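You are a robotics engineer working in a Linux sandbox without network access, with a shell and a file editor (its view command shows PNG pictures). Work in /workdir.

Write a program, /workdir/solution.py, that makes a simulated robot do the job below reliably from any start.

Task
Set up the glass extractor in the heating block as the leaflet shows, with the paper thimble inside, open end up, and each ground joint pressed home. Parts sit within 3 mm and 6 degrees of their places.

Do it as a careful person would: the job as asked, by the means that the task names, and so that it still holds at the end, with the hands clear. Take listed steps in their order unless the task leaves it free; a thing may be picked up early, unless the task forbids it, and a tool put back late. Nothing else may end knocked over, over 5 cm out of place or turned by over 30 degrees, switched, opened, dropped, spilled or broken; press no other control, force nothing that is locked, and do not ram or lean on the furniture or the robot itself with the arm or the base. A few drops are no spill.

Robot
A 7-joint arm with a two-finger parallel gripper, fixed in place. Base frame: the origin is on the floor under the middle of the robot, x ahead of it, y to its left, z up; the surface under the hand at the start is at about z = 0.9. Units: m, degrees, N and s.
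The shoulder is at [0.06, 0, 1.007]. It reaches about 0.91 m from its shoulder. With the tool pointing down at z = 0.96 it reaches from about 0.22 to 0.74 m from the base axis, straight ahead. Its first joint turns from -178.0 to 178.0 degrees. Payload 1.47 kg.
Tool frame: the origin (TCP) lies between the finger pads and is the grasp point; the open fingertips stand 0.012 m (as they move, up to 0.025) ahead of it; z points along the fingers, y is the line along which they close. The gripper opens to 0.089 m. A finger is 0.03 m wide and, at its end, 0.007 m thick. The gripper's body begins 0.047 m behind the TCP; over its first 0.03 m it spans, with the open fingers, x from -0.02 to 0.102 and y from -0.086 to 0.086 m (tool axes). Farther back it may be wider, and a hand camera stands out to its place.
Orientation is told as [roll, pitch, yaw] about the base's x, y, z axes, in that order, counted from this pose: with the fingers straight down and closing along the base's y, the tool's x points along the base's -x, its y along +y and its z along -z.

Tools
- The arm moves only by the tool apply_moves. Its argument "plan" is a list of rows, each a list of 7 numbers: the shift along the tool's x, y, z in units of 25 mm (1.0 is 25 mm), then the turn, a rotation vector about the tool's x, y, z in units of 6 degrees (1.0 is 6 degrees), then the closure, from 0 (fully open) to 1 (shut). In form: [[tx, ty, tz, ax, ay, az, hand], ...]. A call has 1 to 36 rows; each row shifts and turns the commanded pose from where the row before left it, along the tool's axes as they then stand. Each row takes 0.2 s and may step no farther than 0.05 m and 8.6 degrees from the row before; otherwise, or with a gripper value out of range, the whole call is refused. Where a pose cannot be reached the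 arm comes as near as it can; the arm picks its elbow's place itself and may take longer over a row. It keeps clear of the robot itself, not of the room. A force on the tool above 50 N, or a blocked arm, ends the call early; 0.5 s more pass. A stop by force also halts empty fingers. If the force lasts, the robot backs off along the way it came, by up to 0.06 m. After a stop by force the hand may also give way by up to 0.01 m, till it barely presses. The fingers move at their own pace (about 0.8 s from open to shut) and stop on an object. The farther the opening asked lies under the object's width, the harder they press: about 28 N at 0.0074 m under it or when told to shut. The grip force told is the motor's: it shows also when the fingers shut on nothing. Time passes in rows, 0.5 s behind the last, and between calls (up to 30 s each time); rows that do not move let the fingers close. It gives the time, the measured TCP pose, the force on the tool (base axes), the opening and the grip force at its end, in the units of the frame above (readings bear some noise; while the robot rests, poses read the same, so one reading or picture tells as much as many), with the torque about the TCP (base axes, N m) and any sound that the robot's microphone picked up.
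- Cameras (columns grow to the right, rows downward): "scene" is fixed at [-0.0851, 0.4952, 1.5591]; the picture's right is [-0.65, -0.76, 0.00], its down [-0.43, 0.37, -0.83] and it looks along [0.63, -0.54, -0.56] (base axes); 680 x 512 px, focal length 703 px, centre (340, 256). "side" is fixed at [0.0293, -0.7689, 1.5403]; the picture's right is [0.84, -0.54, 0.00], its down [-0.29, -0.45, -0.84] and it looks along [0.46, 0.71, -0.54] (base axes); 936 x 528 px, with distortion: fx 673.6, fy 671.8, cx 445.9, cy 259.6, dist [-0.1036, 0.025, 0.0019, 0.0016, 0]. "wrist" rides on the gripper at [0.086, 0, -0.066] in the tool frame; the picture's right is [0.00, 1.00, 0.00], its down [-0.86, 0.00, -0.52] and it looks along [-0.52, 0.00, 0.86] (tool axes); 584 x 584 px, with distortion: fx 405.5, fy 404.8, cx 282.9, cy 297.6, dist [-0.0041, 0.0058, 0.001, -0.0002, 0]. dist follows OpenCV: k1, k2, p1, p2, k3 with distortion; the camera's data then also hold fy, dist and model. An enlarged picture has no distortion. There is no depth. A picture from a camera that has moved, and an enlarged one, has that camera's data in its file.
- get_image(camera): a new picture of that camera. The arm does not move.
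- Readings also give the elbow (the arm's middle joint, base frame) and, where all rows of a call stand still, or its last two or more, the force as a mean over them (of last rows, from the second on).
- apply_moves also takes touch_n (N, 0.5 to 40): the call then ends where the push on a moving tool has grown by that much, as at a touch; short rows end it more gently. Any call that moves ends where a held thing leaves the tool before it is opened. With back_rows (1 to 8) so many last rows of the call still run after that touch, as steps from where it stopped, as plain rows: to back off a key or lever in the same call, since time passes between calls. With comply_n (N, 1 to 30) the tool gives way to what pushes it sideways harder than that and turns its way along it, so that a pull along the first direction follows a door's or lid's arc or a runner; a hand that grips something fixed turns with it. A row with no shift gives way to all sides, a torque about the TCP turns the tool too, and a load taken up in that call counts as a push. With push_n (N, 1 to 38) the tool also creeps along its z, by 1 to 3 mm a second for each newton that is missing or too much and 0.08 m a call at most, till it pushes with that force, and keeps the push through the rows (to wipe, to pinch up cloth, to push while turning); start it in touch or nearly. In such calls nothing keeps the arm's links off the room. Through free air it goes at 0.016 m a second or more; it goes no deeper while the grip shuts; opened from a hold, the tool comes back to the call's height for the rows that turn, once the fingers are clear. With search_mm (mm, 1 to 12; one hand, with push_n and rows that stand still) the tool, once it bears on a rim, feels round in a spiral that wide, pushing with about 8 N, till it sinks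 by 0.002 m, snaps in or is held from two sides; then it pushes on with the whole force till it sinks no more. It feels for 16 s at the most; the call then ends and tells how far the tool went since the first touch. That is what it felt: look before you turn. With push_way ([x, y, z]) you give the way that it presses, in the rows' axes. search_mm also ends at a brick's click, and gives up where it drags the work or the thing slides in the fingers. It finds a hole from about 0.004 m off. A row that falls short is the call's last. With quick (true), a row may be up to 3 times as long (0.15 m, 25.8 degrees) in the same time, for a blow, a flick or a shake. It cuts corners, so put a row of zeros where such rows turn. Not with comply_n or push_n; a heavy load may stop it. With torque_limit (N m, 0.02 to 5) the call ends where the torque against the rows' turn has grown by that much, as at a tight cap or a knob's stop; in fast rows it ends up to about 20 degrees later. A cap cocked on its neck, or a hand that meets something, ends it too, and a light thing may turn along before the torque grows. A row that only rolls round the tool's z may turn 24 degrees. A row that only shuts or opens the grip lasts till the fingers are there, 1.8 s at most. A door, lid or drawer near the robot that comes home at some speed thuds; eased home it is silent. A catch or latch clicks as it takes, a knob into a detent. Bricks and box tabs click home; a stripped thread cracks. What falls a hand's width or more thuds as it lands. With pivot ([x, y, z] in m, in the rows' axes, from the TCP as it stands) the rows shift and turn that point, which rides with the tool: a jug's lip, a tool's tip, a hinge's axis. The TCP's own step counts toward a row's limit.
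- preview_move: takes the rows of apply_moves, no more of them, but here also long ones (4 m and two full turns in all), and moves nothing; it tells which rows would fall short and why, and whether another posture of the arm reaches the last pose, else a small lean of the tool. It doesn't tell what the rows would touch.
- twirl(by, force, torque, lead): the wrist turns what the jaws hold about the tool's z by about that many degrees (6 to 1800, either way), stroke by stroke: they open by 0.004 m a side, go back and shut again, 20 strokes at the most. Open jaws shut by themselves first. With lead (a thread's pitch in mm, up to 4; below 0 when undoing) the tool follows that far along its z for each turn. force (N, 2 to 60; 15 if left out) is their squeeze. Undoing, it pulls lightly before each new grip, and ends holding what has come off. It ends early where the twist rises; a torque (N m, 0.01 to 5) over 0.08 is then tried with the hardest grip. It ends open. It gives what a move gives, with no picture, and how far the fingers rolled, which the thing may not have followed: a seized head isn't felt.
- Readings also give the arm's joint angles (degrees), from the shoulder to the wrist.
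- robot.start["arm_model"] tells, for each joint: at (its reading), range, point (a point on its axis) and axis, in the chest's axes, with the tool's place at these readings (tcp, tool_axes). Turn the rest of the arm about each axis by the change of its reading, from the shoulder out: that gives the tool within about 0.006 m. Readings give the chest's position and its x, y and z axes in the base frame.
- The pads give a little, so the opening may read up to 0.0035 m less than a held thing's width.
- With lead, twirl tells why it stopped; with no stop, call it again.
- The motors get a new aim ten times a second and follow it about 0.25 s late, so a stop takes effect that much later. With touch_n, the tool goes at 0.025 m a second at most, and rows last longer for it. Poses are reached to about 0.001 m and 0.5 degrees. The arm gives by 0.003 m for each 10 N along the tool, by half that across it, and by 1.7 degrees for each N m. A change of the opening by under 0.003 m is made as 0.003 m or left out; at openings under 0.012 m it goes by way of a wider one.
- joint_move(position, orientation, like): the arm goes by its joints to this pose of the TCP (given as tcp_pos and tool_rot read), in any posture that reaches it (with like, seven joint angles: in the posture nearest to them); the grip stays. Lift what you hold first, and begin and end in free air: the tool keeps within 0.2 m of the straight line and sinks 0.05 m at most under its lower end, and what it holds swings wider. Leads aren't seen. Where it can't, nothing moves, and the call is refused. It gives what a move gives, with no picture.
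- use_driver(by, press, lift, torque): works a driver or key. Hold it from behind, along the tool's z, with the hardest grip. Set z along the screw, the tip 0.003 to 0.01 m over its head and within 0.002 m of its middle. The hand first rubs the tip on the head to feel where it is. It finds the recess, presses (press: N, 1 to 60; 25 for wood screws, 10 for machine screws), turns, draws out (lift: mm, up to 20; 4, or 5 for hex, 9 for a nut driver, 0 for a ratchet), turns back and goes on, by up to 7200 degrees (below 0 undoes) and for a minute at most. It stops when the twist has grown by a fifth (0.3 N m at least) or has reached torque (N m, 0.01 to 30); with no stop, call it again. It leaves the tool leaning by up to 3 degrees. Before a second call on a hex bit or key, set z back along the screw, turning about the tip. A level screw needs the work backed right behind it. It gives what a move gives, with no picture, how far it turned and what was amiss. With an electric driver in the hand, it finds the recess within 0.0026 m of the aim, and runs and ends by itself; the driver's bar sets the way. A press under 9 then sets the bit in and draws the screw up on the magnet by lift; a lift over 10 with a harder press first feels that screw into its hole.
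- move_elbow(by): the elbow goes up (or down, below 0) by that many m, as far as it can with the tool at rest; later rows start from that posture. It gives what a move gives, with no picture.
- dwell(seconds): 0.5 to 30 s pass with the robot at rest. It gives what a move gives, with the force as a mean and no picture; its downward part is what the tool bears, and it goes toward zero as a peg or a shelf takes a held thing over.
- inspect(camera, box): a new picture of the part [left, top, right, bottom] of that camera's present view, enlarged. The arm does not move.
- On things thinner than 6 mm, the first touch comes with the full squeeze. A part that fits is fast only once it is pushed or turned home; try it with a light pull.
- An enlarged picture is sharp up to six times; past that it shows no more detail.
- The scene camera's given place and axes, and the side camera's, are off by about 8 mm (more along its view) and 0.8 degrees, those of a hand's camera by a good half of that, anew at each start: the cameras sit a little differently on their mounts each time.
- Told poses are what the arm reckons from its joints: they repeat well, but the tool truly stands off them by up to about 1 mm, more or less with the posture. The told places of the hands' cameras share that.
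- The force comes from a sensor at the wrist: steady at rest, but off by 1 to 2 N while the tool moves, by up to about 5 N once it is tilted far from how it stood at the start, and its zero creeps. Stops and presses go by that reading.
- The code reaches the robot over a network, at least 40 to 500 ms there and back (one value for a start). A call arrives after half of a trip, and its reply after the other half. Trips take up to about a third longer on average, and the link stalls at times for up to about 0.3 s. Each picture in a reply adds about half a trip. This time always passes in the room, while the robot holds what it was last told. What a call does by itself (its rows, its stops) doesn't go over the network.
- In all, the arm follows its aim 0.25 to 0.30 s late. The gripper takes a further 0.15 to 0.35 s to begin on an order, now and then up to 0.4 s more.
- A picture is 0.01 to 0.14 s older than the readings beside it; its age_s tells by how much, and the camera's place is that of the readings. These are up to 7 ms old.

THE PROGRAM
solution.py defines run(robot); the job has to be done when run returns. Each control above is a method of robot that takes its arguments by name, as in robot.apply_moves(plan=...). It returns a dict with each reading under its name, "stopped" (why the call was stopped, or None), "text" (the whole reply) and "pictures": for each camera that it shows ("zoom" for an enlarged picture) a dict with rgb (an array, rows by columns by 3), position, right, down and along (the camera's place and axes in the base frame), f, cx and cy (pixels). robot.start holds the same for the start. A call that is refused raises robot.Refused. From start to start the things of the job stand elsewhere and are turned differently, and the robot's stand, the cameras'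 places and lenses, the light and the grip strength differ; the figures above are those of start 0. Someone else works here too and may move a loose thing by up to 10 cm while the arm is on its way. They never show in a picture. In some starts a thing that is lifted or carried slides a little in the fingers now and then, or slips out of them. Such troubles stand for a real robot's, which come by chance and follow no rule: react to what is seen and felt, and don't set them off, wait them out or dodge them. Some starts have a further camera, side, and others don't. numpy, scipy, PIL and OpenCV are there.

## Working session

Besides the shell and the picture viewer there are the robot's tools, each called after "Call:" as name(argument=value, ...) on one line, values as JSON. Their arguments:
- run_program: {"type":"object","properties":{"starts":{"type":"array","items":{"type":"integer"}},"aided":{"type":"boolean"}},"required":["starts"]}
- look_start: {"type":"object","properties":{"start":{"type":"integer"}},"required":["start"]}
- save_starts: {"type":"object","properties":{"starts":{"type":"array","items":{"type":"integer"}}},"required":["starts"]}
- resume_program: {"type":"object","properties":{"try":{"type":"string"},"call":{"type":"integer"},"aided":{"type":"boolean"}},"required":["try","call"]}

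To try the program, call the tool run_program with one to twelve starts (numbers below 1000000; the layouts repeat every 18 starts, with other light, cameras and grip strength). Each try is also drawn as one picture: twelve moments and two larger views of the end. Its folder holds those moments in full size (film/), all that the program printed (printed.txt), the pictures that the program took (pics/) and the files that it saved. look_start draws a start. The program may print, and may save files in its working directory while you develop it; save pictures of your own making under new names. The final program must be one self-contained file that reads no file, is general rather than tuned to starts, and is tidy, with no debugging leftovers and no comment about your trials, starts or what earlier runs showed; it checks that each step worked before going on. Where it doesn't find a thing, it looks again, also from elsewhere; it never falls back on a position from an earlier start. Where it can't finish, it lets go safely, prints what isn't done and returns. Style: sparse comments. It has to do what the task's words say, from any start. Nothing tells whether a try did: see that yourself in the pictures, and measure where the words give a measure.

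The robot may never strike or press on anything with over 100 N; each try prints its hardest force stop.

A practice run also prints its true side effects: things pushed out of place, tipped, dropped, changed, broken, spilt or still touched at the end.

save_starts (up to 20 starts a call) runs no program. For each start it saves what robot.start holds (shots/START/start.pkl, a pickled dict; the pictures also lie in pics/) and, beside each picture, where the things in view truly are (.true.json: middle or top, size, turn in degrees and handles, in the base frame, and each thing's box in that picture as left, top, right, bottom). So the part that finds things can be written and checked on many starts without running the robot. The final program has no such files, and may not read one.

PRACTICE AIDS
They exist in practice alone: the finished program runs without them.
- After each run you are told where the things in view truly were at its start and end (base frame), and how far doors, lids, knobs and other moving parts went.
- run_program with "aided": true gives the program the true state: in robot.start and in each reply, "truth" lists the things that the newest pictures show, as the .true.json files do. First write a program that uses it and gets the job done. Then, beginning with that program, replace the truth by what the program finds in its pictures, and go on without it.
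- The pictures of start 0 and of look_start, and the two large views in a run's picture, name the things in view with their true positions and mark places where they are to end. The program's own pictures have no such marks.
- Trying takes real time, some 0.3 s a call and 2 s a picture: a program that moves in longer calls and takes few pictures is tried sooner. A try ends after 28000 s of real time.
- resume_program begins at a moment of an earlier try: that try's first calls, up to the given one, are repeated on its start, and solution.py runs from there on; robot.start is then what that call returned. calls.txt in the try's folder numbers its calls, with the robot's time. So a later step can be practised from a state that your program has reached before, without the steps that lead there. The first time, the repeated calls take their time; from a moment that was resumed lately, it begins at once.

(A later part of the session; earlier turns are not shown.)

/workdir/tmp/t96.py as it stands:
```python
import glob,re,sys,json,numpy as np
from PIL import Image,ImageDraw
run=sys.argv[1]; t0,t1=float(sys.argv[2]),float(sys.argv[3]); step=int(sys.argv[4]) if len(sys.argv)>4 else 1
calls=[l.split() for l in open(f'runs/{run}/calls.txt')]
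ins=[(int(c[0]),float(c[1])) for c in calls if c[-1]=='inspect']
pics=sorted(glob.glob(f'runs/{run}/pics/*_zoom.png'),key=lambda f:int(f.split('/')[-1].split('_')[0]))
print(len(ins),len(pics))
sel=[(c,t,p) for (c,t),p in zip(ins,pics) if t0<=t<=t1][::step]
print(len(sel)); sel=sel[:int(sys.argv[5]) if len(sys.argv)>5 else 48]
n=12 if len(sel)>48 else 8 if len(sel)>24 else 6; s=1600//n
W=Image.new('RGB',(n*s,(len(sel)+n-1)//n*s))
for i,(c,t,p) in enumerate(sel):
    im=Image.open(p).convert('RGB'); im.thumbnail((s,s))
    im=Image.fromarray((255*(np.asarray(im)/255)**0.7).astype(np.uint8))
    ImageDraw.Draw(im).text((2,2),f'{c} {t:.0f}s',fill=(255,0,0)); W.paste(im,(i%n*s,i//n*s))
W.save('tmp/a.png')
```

Call:
run_program(starts=[116,117,118,119,120,121,122,123,124,125,126,127])

```text
start 116: the program ran to its end; ended at 631 s after 391 calls; force stops 0; side effects: none; picture: runs/056_start116/film.png
truly, at the start (base frame, m): heating block middle [0.509, 0.129, 0.923], turned 94.0 degrees; extraction flask middle [0.462, 0.275, 0.942], turned 127.0 degrees; paper thimble middle [0.54, 0.317, 0.93], turned -2.0 degrees; extractor body middle [0.447, -0.086, 0.918], turned -13.0 degrees; coil condenser middle [0.634, -0.176, 0.915], turned -172.0 degrees; drying tube middle [0.566, -0.225, 0.948], turned -85.0 degrees; glassware holder middle [0.559, -0.146, 0.918], turned -85.0 degrees
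truly, at the end (base frame, m): heating block middle [0.509, 0.129, 0.923], turned 94.0 degrees; extraction flask middle [0.509, 0.128, 0.956], turned 112.0 degrees; paper thimble middle [0.507, 0.128, 1.041], turned -17.0 degrees; extractor body middle [0.508, 0.132, 1.037], turned 94.0 degrees; coil condenser middle [0.496, 0.127, 1.135], turned 94.0 degrees; drying tube middle [0.509, 0.128, 1.207], turned -41.0 degrees
truly, parts that move: jet pump knob turns from 0 (shut) to 180 (open) degrees: 0 at the start, 0 to 0 on the way, 0 at the end
The extractor is set up.

start 117: the program ran to its end; ended at 554 s after 373 calls; force stops 0; side effects: none; picture: runs/056_start117/film.png
truly, at the start (base frame, m): heating block middle [0.586, 0.079, 0.923], turned -107.0 degrees; extraction flask middle [0.457, 0.034, 0.942], turned -4.0 degrees; paper thimble middle [0.61, 0.362, 0.93], turned -116.0 degrees; extractor body middle [0.707, -0.287, 0.918], turned -65.0 degrees; coil condenser middle [0.473, 0.123, 0.915], turned -89.0 degrees; drying tube middle [0.63, -0.217, 0.948], turned -89.0 degrees; glassware holder middle [0.628, -0.137, 0.918], turned -89.0 degrees
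truly, at the end (base frame, m): heating block middle [0.586, 0.079, 0.923], turned -107.0 degrees; extraction flask middle [0.584, 0.079, 0.956], turned -4.0 degrees; paper thimble middle [0.585, 0.081, 1.041], turned -132.0 degrees; extractor body middle [0.583, 0.075, 1.037], turned -106.0 degrees; coil condenser middle [0.596, 0.075, 1.135], turned -107.0 degrees; drying tube middle [0.584, 0.079, 1.207], turned -59.0 degrees
truly, parts that move: jet pump knob turns from 0 (shut) to 180 (open) degrees: 0 at the start, 0 to 0 on the way, 0 at the end
The extractor is set up.

start 118: the program ran to its end; ended at 1109 s after 655 calls; force stops 0; side effects: none; picture: runs/056_start118/film.png
truly, at the start (base frame, m): heating block middle [0.544, 0.027, 0.923], turned -13.0 degrees; extraction flask middle [0.575, 0.197, 0.942], turned -39.0 degrees; paper thimble middle [0.473, 0.182, 0.93], turned -30.0 degrees; extractor body middle [0.383, -0.148, 0.917], turned -13.0 degrees; coil condenser middle [0.485, -0.346, 0.918], turned 69.0 degrees; drying tube middle [0.428, -0.283, 0.948], turned -99.0 degrees
truly, at the end (base frame, m): heating block middle [0.544, 0.027, 0.923], turned -13.0 degrees; extraction flask middle [0.543, 0.027, 0.956], turned -59.0 degrees; paper thimble middle [0.543, 0.025, 1.041], turned -42.0 degrees; extractor body middle [0.547, 0.026, 1.037], turned -14.0 degrees; coil condenser middle [0.546, 0.039, 1.135], turned -13.0 degrees; drying tube middle [0.543, 0.027, 1.207], turned -55.0 degrees; glassware holder middle [0.441, -0.204, 0.918], turned -99.0 degrees
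Setback: the fingers met something at the extractor body.
Setback: the extractor body slid in the fingers.
The extractor is set up.

start 119: the program ran to its end; ended at 692 s after 472 calls; force stops 0; side effects: none; picture: runs/056_start119/film.png
truly, at the start (base frame, m): heating block middle [0.47, 0.011, 0.923], turned -107.0 degrees; extraction flask middle [0.597, 0.24, 0.942], turned 119.0 degrees; paper thimble middle [0.582, -0.051, 0.93], turned -88.0 degrees; extractor body middle [0.481, 0.213, 0.918], turned 118.0 degrees; coil condenser middle [0.617, 0.03, 0.915], turned -61.0 degrees; drying tube middle [0.542, -0.31, 0.948], turned -97.0 degrees; glassware holder middle [0.552, -0.23, 0.918], turned -97.0 degrees
truly, at the end (base frame, m): heating block middle [0.47, 0.011, 0.923], turned -107.0 degrees; extraction flask middle [0.471, 0.011, 0.956], turned 89.0 degrees; paper thimble middle [0.471, 0.011, 1.041], turned -80.0 degrees; extractor body middle [0.47, 0.007, 1.037], turned -107.0 degrees; coil condenser middle [0.483, 0.007, 1.135], turned -106.0 degrees; drying tube middle [0.471, 0.011, 1.207], turned -67.0 degrees
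Setback: the condenser slipped out of the fingers.
The extractor is set up.

start 120: the program ran to its end; ended at 732 s after 410 calls; force stops 0; side effects: none; picture: runs/056_start120/film.png
truly, at the start (base frame, m): heating block middle [0.538, 0.044, 0.923], turned -129.0 degrees; extraction flask middle [0.612, 0.22, 0.942], turned -130.0 degrees; paper thimble middle [0.489, 0.353, 0.93], turned -126.0 degrees; extractor body middle [0.594, -0.3, 0.918], turned 139.0 degrees; coil condenser middle [0.46, -0.175, 0.915], turned 40.0 degrees; drying tube middle [0.514, -0.32, 0.948], turned -105.0 degrees; leaflet middle [0.806, 0.062, 1.033], turned -89.0 degrees; glassware holder middle [0.534, -0.243, 0.918], turned -105.0 degrees
truly, at the end (base frame, m): heating block middle [0.538, 0.044, 0.923], turned -129.0 degrees; extraction flask middle [0.538, 0.044, 0.956], turned -159.0 degrees; paper thimble middle [0.539, 0.045, 1.041], turned -154.0 degrees; extractor body middle [0.536, 0.041, 1.037], turned -129.0 degrees; coil condenser middle [0.548, 0.036, 1.135], turned -129.0 degrees; drying tube middle [0.538, 0.044, 1.207], turned -68.0 degrees
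truly, parts that move: jet pump knob turns from 0 (shut) to 180 (open) degrees: 0 at the start, 0 to 0 on the way, 0 at the end
The extractor is set up.

start 121: the program ran to its end; ended at 712 s after 379 calls; force stops 0; side effects: none; picture: runs/056_start121/film.png
truly, at the start (base frame, m): heating block middle [0.472, 0.169, 0.923], turned 10.0 degrees; extraction flask middle [0.574, 0.31, 0.942], turned 86.0 degrees; paper thimble middle [0.491, 0.298, 0.93], turned 27.0 degrees; extractor body middle [0.572, -0.28, 0.918], turned 61.0 degrees; coil condenser middle [0.541, 0.015, 0.915], turned -143.0 degrees; drying tube middle [0.552, -0.195, 0.948], turned -69.0 degrees
truly, at the end (base frame, m): heating block middle [0.472, 0.169, 0.923], turned 10.0 degrees; extraction flask middle [0.472, 0.169, 0.956], turned 71.0 degrees; paper thimble middle [0.472, 0.17, 1.041], turned 8.0 degrees; extractor body middle [0.476, 0.17, 1.037], turned 10.0 degrees; coil condenser middle [0.47, 0.182, 1.135], turned 10.0 degrees; drying tube middle [0.472, 0.169, 1.207], turned -24.0 degrees
truly, parts that move: jet pump knob turns from 0 (shut) to 180 (open) degrees: 0 at the start, 0 to 0 on the way, 0 at the end
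The extractor is set up.

start 122: the program ran to its end; ended at 642 s after 409 calls; force stops 0; side effects: none; picture: runs/056_start122/film.png
truly, at the start (base frame, m): heating block middle [0.447, 0.195, 0.923], turned -146.0 degrees; extraction flask middle [0.634, 0.401, 0.942], turned 114.0 degrees; paper thimble middle [0.572, 0.032, 0.93], turned -74.0 degrees; extractor body middle [0.385, -0.16, 0.918], turned 4.0 degrees; coil condenser middle [0.374, -0.04, 0.92], turned 17.0 degrees; drying tube middle [0.455, -0.162, 0.948], turned -89.0 degrees
truly, at the end (base frame, m): heating block middle [0.447, 0.195, 0.923], turned -146.0 degrees; extraction flask middle [0.447, 0.194, 0.956], turned 97.0 degrees; paper thimble middle [0.448, 0.193, 1.041], turned -40.0 degrees; extractor body middle [0.444, 0.192, 1.037], turned -146.0 degrees; coil condenser middle [0.454, 0.184, 1.135], turned -147.0 degrees; drying tube middle [0.447, 0.194, 1.207], turned -44.0 degrees
The extractor is set up.

start 123: the program ran to its end; ended at 618 s after 383 calls; force stops 0; side effects: none; picture: runs/056_start123/film.png
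truly, at the start (base frame, m): heating block middle [0.515, 0.009, 0.923], turned 72.0 degrees; extraction flask middle [0.534, 0.189, 0.942], turned 147.0 degrees; paper thimble middle [0.663, 0.21, 0.93], turned -98.0 degrees; extractor body middle [0.672, -0.136, 0.918], turned -142.0 degrees; coil condenser middle [0.699, -0.015, 0.919], turned 147.0 degrees; drying tube middle [0.603, -0.346, 0.948], turned -91.0 degrees
truly, at the end (base frame, m): heating block middle [0.515, 0.009, 0.923], turned 72.0 degrees; extraction flask middle [0.516, 0.009, 0.956], turned 132.0 degrees; paper thimble middle [0.516, 0.01, 1.041], turned -125.0 degrees; extractor body middle [0.517, 0.013, 1.037], turned 72.0 degrees; coil condenser middle [0.504, 0.013, 1.135], turned 70.0 degrees; drying tube middle [0.516, 0.009, 1.207], turned -62.0 degrees
The extractor is set up.

start 124: the program ran to its end; ended at 639 s after 370 calls; force stops 0; side effects: none; picture: runs/056_start124/film.png
truly, at the start (base frame, m): heating block middle [0.571, 0.134, 0.923], turned 169.0 degrees; extraction flask middle [0.542, 0.268, 0.942], turned -25.0 degrees; paper thimble middle [0.412, 0.108, 0.93], turned 155.0 degrees; extractor body middle [0.438, -0.008, 0.918], turned -74.0 degrees; coil condenser middle [0.654, -0.165, 0.915], turned -13.0 degrees; drying tube middle [0.55, -0.21, 0.948], turned -90.0 degrees; glassware holder middle [0.55, -0.13, 0.918], turned -90.0 degrees
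truly, at the end (base frame, m): heating block middle [0.571, 0.134, 0.923], turned 169.0 degrees; extraction flask middle [0.571, 0.135, 0.956], turned -41.0 degrees; paper thimble middle [0.571, 0.135, 1.041], turned 114.0 degrees; extractor body middle [0.568, 0.135, 1.037], turned 169.0 degrees; coil condenser middle [0.569, 0.122, 1.135], turned 168.0 degrees; drying tube middle [0.571, 0.135, 1.207], turned -44.0 degrees
truly, parts that move: jet pump knob turns from 0 (shut) to 180 (open) degrees: 0 at the start, 0 to 0 on the way, 0 at the end
The extractor is set up.

start 125: the program ran to its end; ended at 715 s after 407 calls; force stops 0; side effects: none; picture: runs/056_start125/film.png
truly, at the start (base frame, m): heating block middle [0.646, 0.152, 0.923], turned -145.0 degrees; extraction flask middle [0.459, -0.092, 0.942], turned -151.0 degrees; paper thimble middle [0.606, 0.28, 0.93], turned 29.0 degrees; extractor body middle [0.512, 0.255, 0.918], turned 66.0 degrees; coil condenser middle [0.693, 0.027, 0.916], turned -49.0 degrees; drying tube middle [0.587, -0.208, 0.948], turned -95.0 degrees; glassware holder middle [0.595, -0.128, 0.918], turned -95.0 degrees
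truly, at the end (base frame, m): heating block middle [0.646, 0.152, 0.923], turned -145.0 degrees; extraction flask middle [0.645, 0.151, 0.956], turned -121.0 degrees; paper thimble middle [0.644, 0.151, 1.041], turned 19.0 degrees; extractor body middle [0.642, 0.149, 1.037], turned -145.0 degrees; coil condenser middle [0.652, 0.141, 1.135], turned -145.0 degrees; drying tube middle [0.645, 0.151, 1.207], turned -5.0 degrees
The extractor is set up.

start 126: the program ran to its end; ended at 940 s after 579 calls; force stops 0; side effects: none; picture: runs/056_start126/film.png
truly, at the start (base frame, m): heating block middle [0.53, -0.064, 0.923], turned -91.0 degrees; extraction flask middle [0.454, 0.128, 0.942], turned 47.0 degrees; paper thimble middle [0.341, 0.145, 0.93], turned -100.0 degrees; extractor body middle [0.625, -0.334, 0.918], turned 114.0 degrees; coil condenser middle [0.404, -0.078, 0.915], turned 15.0 degrees; drying tube middle [0.521, -0.375, 0.948], turned -101.0 degrees; leaflet middle [0.733, 0.06, 1.033], turned -90.0 degrees
truly, at the end (base frame, m): heating block middle [0.53, -0.064, 0.923], turned -91.0 degrees; extraction flask middle [0.531, -0.064, 0.956], turned 18.0 degrees; paper thimble middle [0.531, -0.064, 1.041], turned 164.0 degrees; extractor body middle [0.531, -0.068, 1.037], turned -91.0 degrees; coil condenser middle [0.544, -0.064, 1.135], turned -90.0 degrees; drying tube middle [0.531, -0.064, 1.207], turned -71.0 degrees
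Setback: the extractor body slipped out of the fingers.
Setback: the thimble slipped out of the fingers.
The extractor is set up.

start 127: the program ran to its end; ended at 571 s after 370 calls; force stops 0; side effects: none; picture: runs/056_start127/film.png
truly, at the start (base frame, m): heating block middle [0.476, -0.062, 0.923], turned 96.0 degrees; extraction flask middle [0.554, 0.327, 0.942], turned -40.0 degrees; paper thimble middle [0.54, 0.185, 0.93], turned 21.0 degrees; extractor body middle [0.628, 0.094, 0.918], turned -32.0 degrees; coil condenser middle [0.522, 0.051, 0.915], turned -48.0 degrees; drying tube middle [0.617, -0.258, 0.948], turned -85.0 degrees
truly, at the end (base frame, m): heating block middle [0.476, -0.062, 0.923], turned 96.0 degrees; extraction flask middle [0.476, -0.063, 0.956], turned -83.0 degrees; paper thimble middle [0.477, -0.062, 1.041], turned -1.0 degrees; extractor body middle [0.476, -0.059, 1.037], turned 96.0 degrees; coil condenser middle [0.464, -0.064, 1.135], turned 96.0 degrees; drying tube middle [0.476, -0.063, 1.207], turned -72.0 degrees
The extractor is set up.
```

```bash
cd /workdir; awk '$NF!="inspect" && $NF!="joint_move"' runs/056_start118/calls.txt | awk '{printf "%s:%s:%s ", $1,int($2),substr($NF,1,4)}' | fold -w 200 | head -8; python3 tmp/t96.py 056_start118 170 620 1 96
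```

```text
74:145:appl 79:151:appl 80:154:appl 81:156:appl 82:158:appl 89:165:appl 93:169:appl 94:171:appl 95:172:appl 96:173:appl 100:177:appl 101:179:appl 102:180:appl 103:181:appl 104:183:appl 105:184:appl 10
6:185:appl 107:187:appl 108:188:appl 109:189:appl 110:193:appl 111:194:appl 112:196:appl 113:198:appl 124:218:appl 127:222:appl 128:224:appl 129:226:appl 130:229:appl 131:231:appl 208:380:appl 212:387
:appl 213:389:appl 214:391:appl 215:393:appl 223:403:appl 227:407:appl 228:409:appl 229:410:appl 230:411:appl 234:415:appl 235:416:appl 236:417:appl 237:418:appl 238:420:appl 239:421:appl 240:422:appl
 241:424:appl 242:425:appl 243:426:appl 244:428:appl 245:429:appl 246:430:appl 247:432:appl 248:433:appl 249:434:appl 250:436:appl 251:437:appl 252:438:appl 256:441:appl 257:443:appl 258:444:appl 259:
445:appl 260:447:appl 261:448:appl 262:449:appl 263:451:appl 264:452:appl 265:453:appl 266:454:appl 267:456:appl 268:457:appl 269:458:appl 270:459:appl 271:460:appl 272:462:appl 273:463:appl 274:464:a
ppl 275:466:appl 276:467:appl 277:468:appl 278:469:appl 279:470:appl 280:471:appl 281:473:appl 282:476:dwel 288:485:appl 292:489:appl 293:491:appl 294:493:appl 295:494:appl 296:497:appl 351:597:appl 3
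54:601:appl 355:604:appl 356:605:appl 357:607:appl 365:618:appl 369:621:appl 370:624:appl 371:626:appl 372:628:appl 373:630:appl 387:654:appl 393:663:appl 394:666:appl 395:668:appl 396:670:appl 400:67
6:appl 404:680:appl 405:683:appl 406:684:appl 407:686:appl 408:688:appl 409:689:appl 410:691:appl 425:722:appl 429:728:appl 430:731:appl 431:733:appl 432:734:appl 433:735:appl 434:736:appl 435:737:app
211 211
87
```

View /workdir/tmp/a.png

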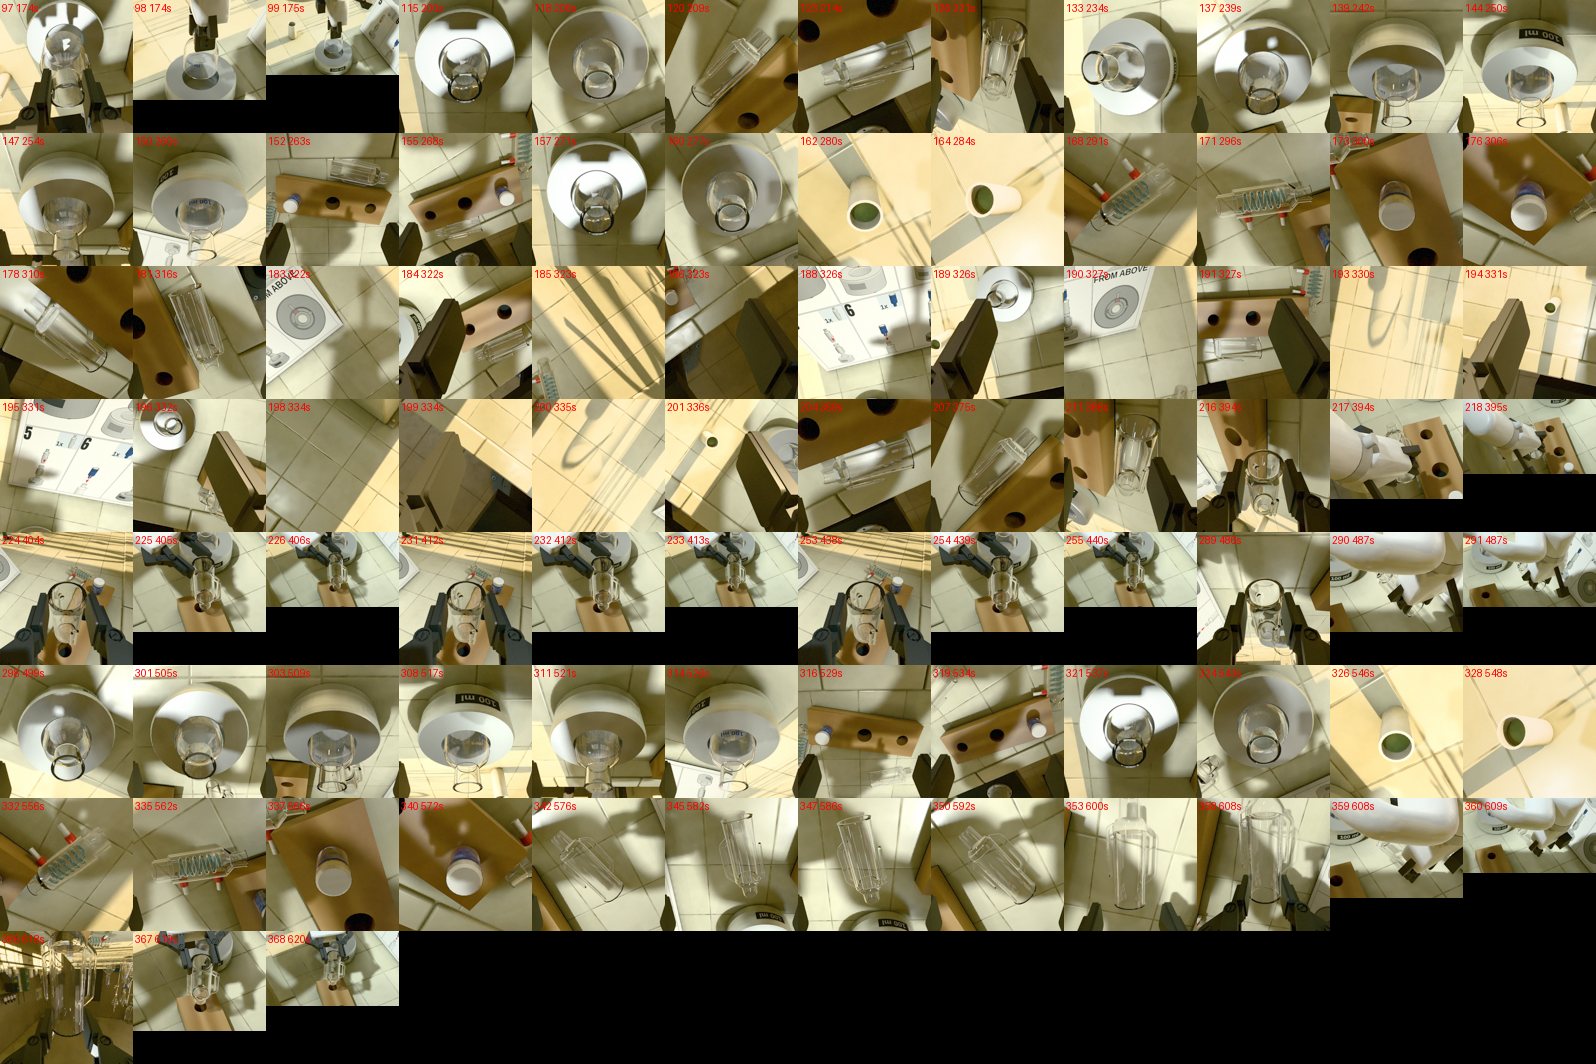

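```bash
cd /workdir && cat > tmp/t108.py <<'E'
import glob,sys,numpy as np
from PIL import Image,ImageDraw
run=sys.argv[1]; want=[int(a) for a in sys.argv[2:]]
calls=[l.split() for l in open(f'runs/{run}/calls.txt')]
ins=[int(c[0]) for c in calls if c[-1]=='inspect']
pics=sorted(glob.glob(f'runs/{run}/pics/*_zoom.png'),key=lambda f:int(f.split('/')[-1].split('_')[0]))
P=dict(zip(ins,pics)); n=3; s=520
W=Image.new('RGB',(n*s,(len(want)+n-1)//n*s))
for i,c in enumerate(want):
    im=Image.open(P[c]).convert('RGB'); im.thumbnail((s,s))
    im=Image.fromarray((255*(np.asarray(im)/255)**0.7).astype(np.uint8))
    ImageDraw.Draw(im).text((2,2),f'{c}',fill=(255,0,0)); W.paste(im,(i%n*s,i//n*s))
W.save('tmp/a.png')
E
python3 tmp/t108.py 056_start118 126 211 216 224 225 226 253 254 255
```

```text
(no output)
```

View /workdir/tmp/a.png

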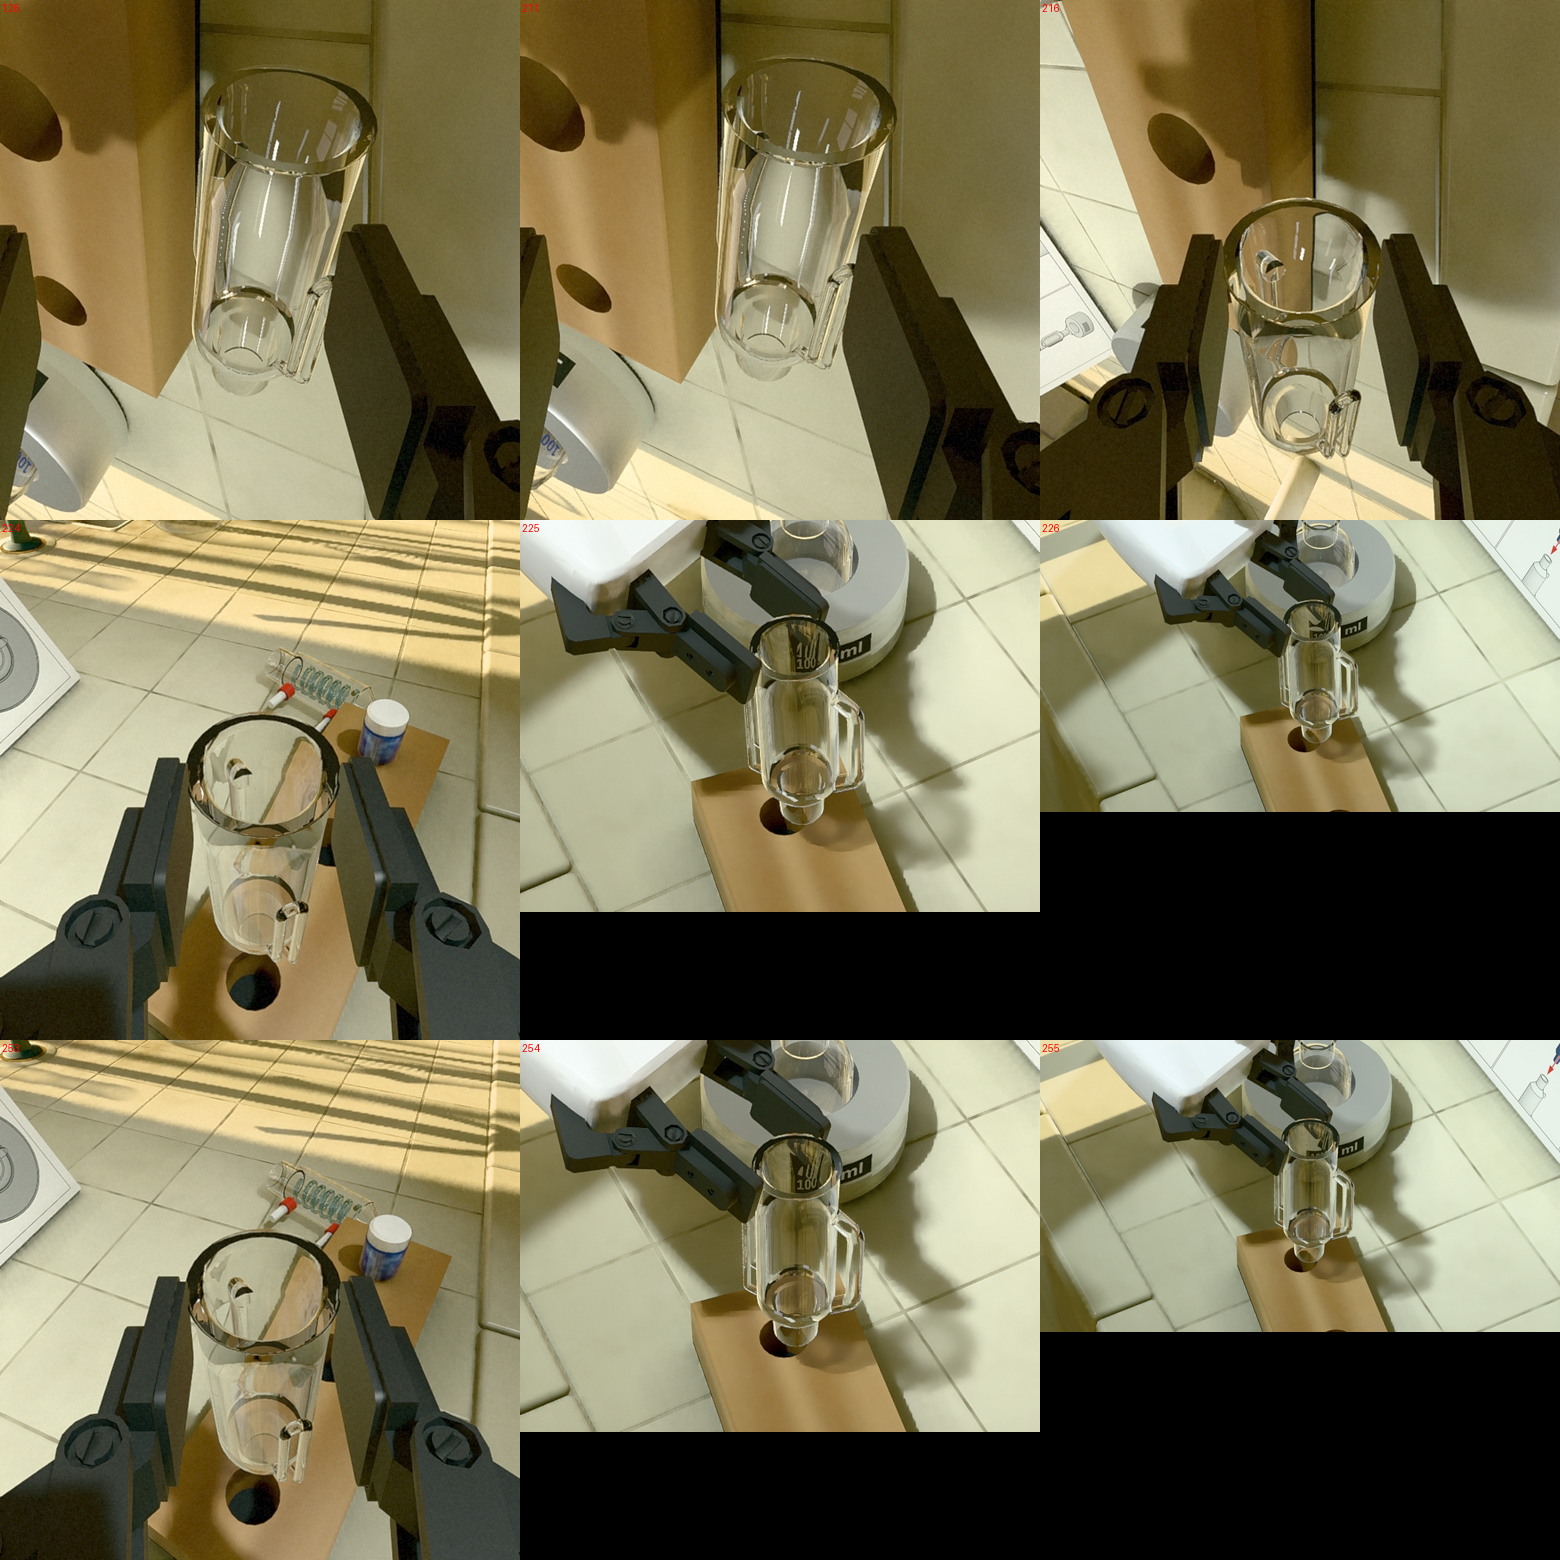

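Call:
run_program(starts=[128,129,130,131,132,133,134,135,136,137,138,139])

```text
start 128: the program ran to its end; ended at 574 s after 360 calls; force stops 0; side effects: none; picture: runs/057_start128/film.png
truly, at the start (base frame, m): heating block middle [0.469, -0.04, 0.923], turned -84.0 degrees; extraction flask middle [0.552, 0.178, 0.942], turned 158.0 degrees; paper thimble middle [0.609, 0.048, 0.93], turned 4.0 degrees; extractor body middle [0.681, -0.066, 0.918], turned 8.0 degrees; coil condenser middle [0.69, -0.261, 0.915], turned -14.0 degrees; drying tube middle [0.595, -0.239, 0.948], turned -90.0 degrees
truly, at the end (base frame, m): heating block middle [0.469, -0.04, 0.923], turned -84.0 degrees; extraction flask middle [0.468, -0.041, 0.956], turned 128.0 degrees; paper thimble middle [0.468, -0.039, 1.041], turned -4.0 degrees; extractor body middle [0.468, -0.044, 1.037], turned -84.0 degrees; coil condenser middle [0.48, -0.039, 1.135], turned -84.0 degrees; drying tube middle [0.468, -0.041, 1.207], turned -75.0 degrees
truly, parts that move: jet pump knob turns from 0 (shut) to 180 (open) degrees: 0 at the start, 0 to 0 on the way, 0 at the end
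The extractor is set up.

start 129: the program ran to its end; ended at 721 s after 439 calls; force stops 0; side effects: none; picture: runs/057_start129/film.png
truly, at the start (base frame, m): heating block middle [0.372, -0.404, 0.923], turned -107.0 degrees; extraction flask middle [0.461, -0.251, 0.942], turned 115.0 degrees; paper thimble middle [0.563, -0.326, 0.93], turned 175.0 degrees; extractor body middle [0.114, -0.769, 0.918], turned -58.0 degrees; coil condenser middle [-0.015, -0.675, 0.915], turned -74.0 degrees; drying tube middle [0.072, -0.691, 0.948], turned -155.0 degrees; leaflet middle [0.422, -0.682, 1.033], turned -136.0 degrees
truly, at the end (base frame, m): heating block middle [0.372, -0.404, 0.923], turned -107.0 degrees; extraction flask middle [0.372, -0.404, 0.956], turned 98.0 degrees; paper thimble middle [0.372, -0.404, 1.041], turned 157.0 degrees; extractor body middle [0.371, -0.408, 1.037], turned -107.0 degrees; coil condenser middle [0.384, -0.408, 1.135], turned -107.0 degrees; drying tube middle [0.372, -0.404, 1.207], turned -125.0 degrees
truly, parts that move: jet pump knob turns from 0 (shut) to 180 (open) degrees: 0 at the start, 0 to 0 on the way, 0 at the end
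The extractor is set up.

start 130: the program ran to its end; ended at 971 s after 579 calls; force stops 0; side effects: none; picture: runs/057_start130/film.png
truly, at the start (base frame, m): heating block middle [0.412, -0.156, 0.923], turned -95.0 degrees; extraction flask middle [0.541, 0.031, 0.942], turned -99.0 degrees; paper thimble middle [0.597, 0.161, 0.93], turned -41.0 degrees; extractor body middle [0.526, 0.147, 0.918], turned 179.0 degrees; coil condenser middle [0.638, -0.112, 0.915], turned -3.0 degrees; drying tube middle [0.538, -0.292, 0.948], turned -93.0 degrees
truly, at the end (base frame, m): heating block middle [0.412, -0.156, 0.923], turned -95.0 degrees; extraction flask middle [0.412, -0.156, 0.956], turned -128.0 degrees; paper thimble middle [0.412, -0.155, 1.041], turned -89.0 degrees; extractor body middle [0.412, -0.159, 1.037], turned -95.0 degrees; coil condenser middle [0.424, -0.157, 1.135], turned -95.0 degrees; drying tube middle [0.412, -0.156, 1.207], turned -78.0 degrees
Setback: the extractor body slipped out of the fingers.
Setback: the extractor body slipped out of the fingers.
Setback: the condenser slipped out of the fingers.
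The extractor is set up.

start 131: the program ran to its end; ended at 1405 s after 793 calls; force stops 0; side effects: none; picture: runs/057_start131/film.png
truly, at the start (base frame, m): heating block middle [0.411, -0.041, 0.923], turned 151.0 degrees; extraction flask middle [0.548, -0.099, 0.942], turned -138.0 degrees; paper thimble middle [0.457, 0.121, 0.93], turned 85.0 degrees; extractor body middle [0.38, -0.384, 0.918], turned 156.0 degrees; coil condenser middle [0.364, -0.235, 0.915], turned 118.0 degrees; drying tube middle [0.527, -0.408, 0.948], turned -100.0 degrees
truly, at the end (base frame, m): heating block middle [0.408, -0.042, 0.923], turned 147.0 degrees; extraction flask middle [0.407, -0.041, 0.956], turned -150.0 degrees; paper thimble middle [0.407, -0.04, 1.041], turned 47.0 degrees; extractor body middle [0.404, -0.04, 1.037], turned 151.0 degrees; coil condenser middle [0.397, -0.048, 1.135], turned 123.0 degrees; drying tube middle [0.408, -0.041, 1.207], turned -94.0 degrees
truly, parts that move: jet pump knob turns from 0 (shut) to 180 (open) degrees: 0 at the start, 0 to 0 on the way, 0 at the end
Setback: the drying tube is no longer in its place.
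Setback: the condenser is nowhere to be seen.
Setback: the condenser is nowhere to be seen.
Not done: the condenser is turned by -13 degrees; the joint of the drying tube was not heard to go home.

start 132: the program ran to its end; ended at 768 s after 499 calls; force stops 0; side effects: none; picture: runs/057_start132/film.png
truly, at the start (base frame, m): heating block middle [0.497, 0.103, 0.923], turned 101.0 degrees; extraction flask middle [0.429, 0.26, 0.942], turned -133.0 degrees; paper thimble middle [0.369, 0.138, 0.93], turned 6.0 degrees; extractor body middle [0.397, -0.286, 0.918], turned 133.0 degrees; coil condenser middle [0.307, -0.262, 0.923], turned -5.0 degrees; drying tube middle [0.371, -0.211, 0.948], turned -82.0 degrees; glassware holder middle [0.36, -0.131, 0.918], turned -82.0 degrees
truly, at the end (base frame, m): heating block middle [0.497, 0.103, 0.923], turned 101.0 degrees; extraction flask middle [0.496, 0.102, 0.956], turned -157.0 degrees; paper thimble middle [0.497, 0.101, 1.041], turned -2.0 degrees; extractor body middle [0.496, 0.105, 1.037], turned 101.0 degrees; coil condenser middle [0.484, 0.1, 1.135], turned 101.0 degrees; drying tube middle [0.496, 0.102, 1.207], turned -46.0 degrees
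truly, parts that move: jet pump knob turns from 0 (shut) to 180 (open) degrees: 0 at the start, 0 to 0 on the way, 0 at the end
Setback: the condenser slipped out of the fingers.
The extractor is set up.

start 133: the program ran to its end; ended at 913 s after 443 calls; force stops 0; side effects: none; picture: runs/057_start133/film.png
truly, at the start (base frame, m): heating block middle [0.503, 0.036, 0.923], turned 116.0 degrees; extraction flask middle [0.536, 0.162, 0.942], turned -3.0 degrees; paper thimble middle [0.606, 0.219, 0.93], turned 70.0 degrees; extractor body middle [0.46, -0.125, 0.918], turned 150.0 degrees; coil condenser middle [0.454, -0.206, 0.929], turned -86.0 degrees; drying tube middle [0.576, -0.292, 0.948], turned -93.0 degrees; glassware holder middle [0.58, -0.213, 0.918], turned -93.0 degrees
truly, at the end (base frame, m): heating block middle [0.503, 0.036, 0.923], turned 116.0 degrees; extraction flask middle [0.504, 0.036, 0.956], turned -21.0 degrees; paper thimble middle [0.503, 0.035, 1.041], turned 46.0 degrees; extractor body middle [0.502, 0.039, 1.037], turned 116.0 degrees; coil condenser middle [0.492, 0.031, 1.135], turned 116.0 degrees; drying tube middle [0.504, 0.036, 1.207], turned -63.0 degrees
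The extractor is set up.

start 134: the program ran to its end; ended at 1003 s after 570 calls; force stops 0; side effects: none; picture: runs/057_start134/film.png
truly, at the start (base frame, m): heating block middle [0.509, 0.129, 0.923], turned 94.0 degrees; extraction flask middle [0.462, 0.275, 0.942], turned 127.0 degrees; paper thimble middle [0.54, 0.317, 0.93], turned -2.0 degrees; extractor body middle [0.447, -0.086, 0.918], turned -13.0 degrees; coil condenser middle [0.634, -0.176, 0.915], turned -172.0 degrees; drying tube middle [0.566, -0.225, 0.948], turned -85.0 degrees; glassware holder middle [0.559, -0.146, 0.918], turned -85.0 degrees; leaflet middle [0.77, 0.202, 1.033], turned -85.0 degrees
truly, at the end (base frame, m): heating block middle [0.509, 0.129, 0.923], turned 94.0 degrees; extraction flask middle [0.509, 0.128, 0.956], turned 112.0 degrees; paper thimble middle [0.509, 0.127, 1.041], turned -46.0 degrees; extractor body middle [0.508, 0.132, 1.037], turned 94.0 degrees; coil condenser middle [0.496, 0.128, 1.135], turned 93.0 degrees; drying tube middle [0.509, 0.128, 1.207], turned -40.0 degrees
truly, parts that move: jet pump knob turns from 0 (shut) to 180 (open) degrees: 0 at the start, 0 to 0 on the way, 0 at the end
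Setback: the thimble slipped out of the fingers.
Setback: the condenser slipped out of the fingers.
Setback: the condenser slipped out of the fingers.
The extractor is set up.

start 135: the program ran to its end; ended at 561 s after 377 calls; force stops 0; side effects: none; picture: runs/057_start135/film.png
truly, at the start (base frame, m): heating block middle [0.586, 0.078, 0.923], turned -107.0 degrees; extraction flask middle [0.457, 0.033, 0.942], turned -4.0 degrees; paper thimble middle [0.611, 0.362, 0.93], turned -116.0 degrees; extractor body middle [0.707, -0.288, 0.918], turned -65.0 degrees; coil condenser middle [0.473, 0.122, 0.915], turned -89.0 degrees; drying tube middle [0.629, -0.217, 0.948], turned -89.0 degrees
truly, at the end (base frame, m): heating block middle [0.586, 0.078, 0.923], turned -107.0 degrees; extraction flask middle [0.585, 0.078, 0.956], turned -4.0 degrees; paper thimble middle [0.585, 0.078, 1.041], turned -137.0 degrees; extractor body middle [0.584, 0.074, 1.037], turned -106.0 degrees; coil condenser middle [0.597, 0.074, 1.135], turned -107.0 degrees; drying tube middle [0.585, 0.078, 1.207], turned -59.0 degrees
truly, parts that move: jet pump knob turns from 0 (shut) to 180 (open) degrees: 0 at the start, 0 to 0 on the way, 0 at the end
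The extractor is set up.

start 136: the program ran to its end; ended at 843 s after 515 calls; force stops 0; side effects: none; picture: runs/057_start136/film.png
truly, at the start (base frame, m): heating block middle [0.544, 0.026, 0.923], turned -13.0 degrees; extraction flask middle [0.575, 0.196, 0.942], turned -39.0 degrees; paper thimble middle [0.473, 0.182, 0.93], turned -30.0 degrees; extractor body middle [0.383, -0.148, 0.917], turned -13.0 degrees; coil condenser middle [0.485, -0.346, 0.918], turned 69.0 degrees; drying tube middle [0.428, -0.283, 0.948], turned -99.0 degrees
truly, at the end (base frame, m): heating block middle [0.544, 0.026, 0.923], turned -13.0 degrees; extraction flask middle [0.545, 0.026, 0.956], turned -54.0 degrees; paper thimble middle [0.545, 0.026, 1.041], turned -50.0 degrees; extractor body middle [0.548, 0.025, 1.037], turned -14.0 degrees; coil condenser middle [0.547, 0.038, 1.135], turned -14.0 degrees; drying tube middle [0.545, 0.026, 1.207], turned -54.0 degrees
Setback: the fingers met something at the extractor body.
The extractor is set up.

start 137: the program ran to its end; ended at 599 s after 377 calls; force stops 0; side effects: none; picture: runs/057_start137/film.png
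truly, at the start (base frame, m): heating block middle [0.47, 0.011, 0.923], turned -107.0 degrees; extraction flask middle [0.597, 0.24, 0.942], turned 119.0 degrees; paper thimble middle [0.582, -0.051, 0.93], turned -88.0 degrees; extractor body middle [0.481, 0.213, 0.918], turned 118.0 degrees; coil condenser middle [0.617, 0.03, 0.915], turned -61.0 degrees; drying tube middle [0.542, -0.31, 0.948], turned -97.0 degrees; glassware holder middle [0.552, -0.23, 0.918], turned -97.0 degrees
truly, at the end (base frame, m): heating block middle [0.47, 0.011, 0.923], turned -107.0 degrees; extraction flask middle [0.47, 0.011, 0.956], turned 89.0 degrees; paper thimble middle [0.47, 0.011, 1.041], turned -76.0 degrees; extractor body middle [0.469, 0.007, 1.037], turned -107.0 degrees; coil condenser middle [0.482, 0.007, 1.135], turned -107.0 degrees; drying tube middle [0.47, 0.011, 1.207], turned -67.0 degrees
The extractor is set up.

start 138: the program ran to its end; ended at 816 s after 446 calls; force stops 0; side effects: none; picture: runs/057_start138/film.png
truly, at the start (base frame, m): heating block middle [0.538, 0.044, 0.923], turned -129.0 degrees; extraction flask middle [0.612, 0.219, 0.942], turned -130.0 degrees; paper thimble middle [0.489, 0.352, 0.93], turned -126.0 degrees; extractor body middle [0.594, -0.3, 0.918], turned 139.0 degrees; coil condenser middle [0.46, -0.175, 0.915], turned 40.0 degrees; drying tube middle [0.513, -0.321, 0.948], turned -105.0 degrees
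truly, at the end (base frame, m): heating block middle [0.538, 0.044, 0.923], turned -129.0 degrees; extraction flask middle [0.537, 0.045, 0.956], turned -150.0 degrees; paper thimble middle [0.537, 0.045, 1.041], turned -156.0 degrees; extractor body middle [0.535, 0.042, 1.037], turned -129.0 degrees; coil condenser middle [0.547, 0.037, 1.135], turned -130.0 degrees; drying tube middle [0.537, 0.045, 1.207], turned -62.0 degrees
Setback: the thimble slipped out of the fingers.
The extractor is set up.

start 139: the program ran to its end; ended at 559 s after 369 calls; force stops 0; side effects: none; picture: runs/057_start139/film.png
truly, at the start (base frame, m): heating block middle [0.472, 0.169, 0.923], turned 10.0 degrees; extraction flask middle [0.574, 0.31, 0.942], turned 86.0 degrees; paper thimble middle [0.491, 0.298, 0.93], turned 27.0 degrees; extractor body middle [0.572, -0.28, 0.918], turned 61.0 degrees; coil condenser middle [0.541, 0.015, 0.915], turned -143.0 degrees; drying tube middle [0.552, -0.195, 0.948], turned -69.0 degrees; glassware holder middle [0.524, -0.121, 0.918], turned -69.0 degrees
truly, at the end (base frame, m): heating block middle [0.472, 0.169, 0.923], turned 10.0 degrees; extraction flask middle [0.472, 0.169, 0.956], turned 71.0 degrees; paper thimble middle [0.47, 0.169, 1.041], turned 13.0 degrees; extractor body middle [0.475, 0.17, 1.037], turned 10.0 degrees; coil condenser middle [0.469, 0.181, 1.135], turned 11.0 degrees; drying tube middle [0.472, 0.169, 1.207], turned -24.0 degrees
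truly, parts that move: jet pump knob turns from 0 (shut) to 180 (open) degrees: 0 at the start, 0 to 0 on the way, 0 at the end
Not done: the extractor body is turned by 4 degrees.
```

```bash
cd /workdir; awk '$NF!="inspect" && $NF!="joint_move"' runs/057_start131/calls.txt | awk '$2>330{printf "%s:%s:%s ", $1,int($2),substr($NF,1,1)}' | fold -w 200 | head -8; python3 tmp/t96.py 057_start131 380 900 1 96
```

```text
183:330:a 184:332:a 185:334:a 188:340:a 195:345:a 196:348:a 197:349:a 198:351:a 199:352:a 200:354:a 208:370:a 211:375:a 212:377:a 213:379:a 214:381:a 222:390:a 226:394:a 227:397:a 228:399:a 229:400:a 
230:402:a 244:432:a 248:439:a 249:441:a 250:443:a 251:445:a 255:452:a 259:455:a 260:458:a 261:460:a 262:461:a 263:463:a 272:481:a 276:489:a 277:491:a 278:493:a 279:495:a 280:496:a 281:498:a 282:500:a 
283:501:a 284:503:a 312:555:a 316:564:a 317:566:a 318:568:a 319:570:a 323:577:a 327:581:a 328:583:a 329:585:a 330:586:a 331:588:a 332:589:a 333:591:a 360:638:a 364:645:a 732:1305:a 736:1312:a 737:1314
:a 738:1316:a 739:1317:a 740:1319:a 741:1321:a 742:1322:a 743:1324:a 744:1325:a 745:1327:a 746:1328:a 747:1330:a 752:1339:a 755:1342:a 756:1345:a 757:1347:a 758:1348:a 759:1350:a 760:1352:a 761:1353:a
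 762:1355:a 763:1356:a 764:1358:a 765:1359:a 766:1362:a 771:1371:a 774:1374:a 775:1377:a 776:1379:a 777:1381:a 778:1382:a 779:1384:a 780:1386:a 781:1387:a 782:1389:a 783:1390:a 784:1392:a 785:1394:a 298 298
111
```

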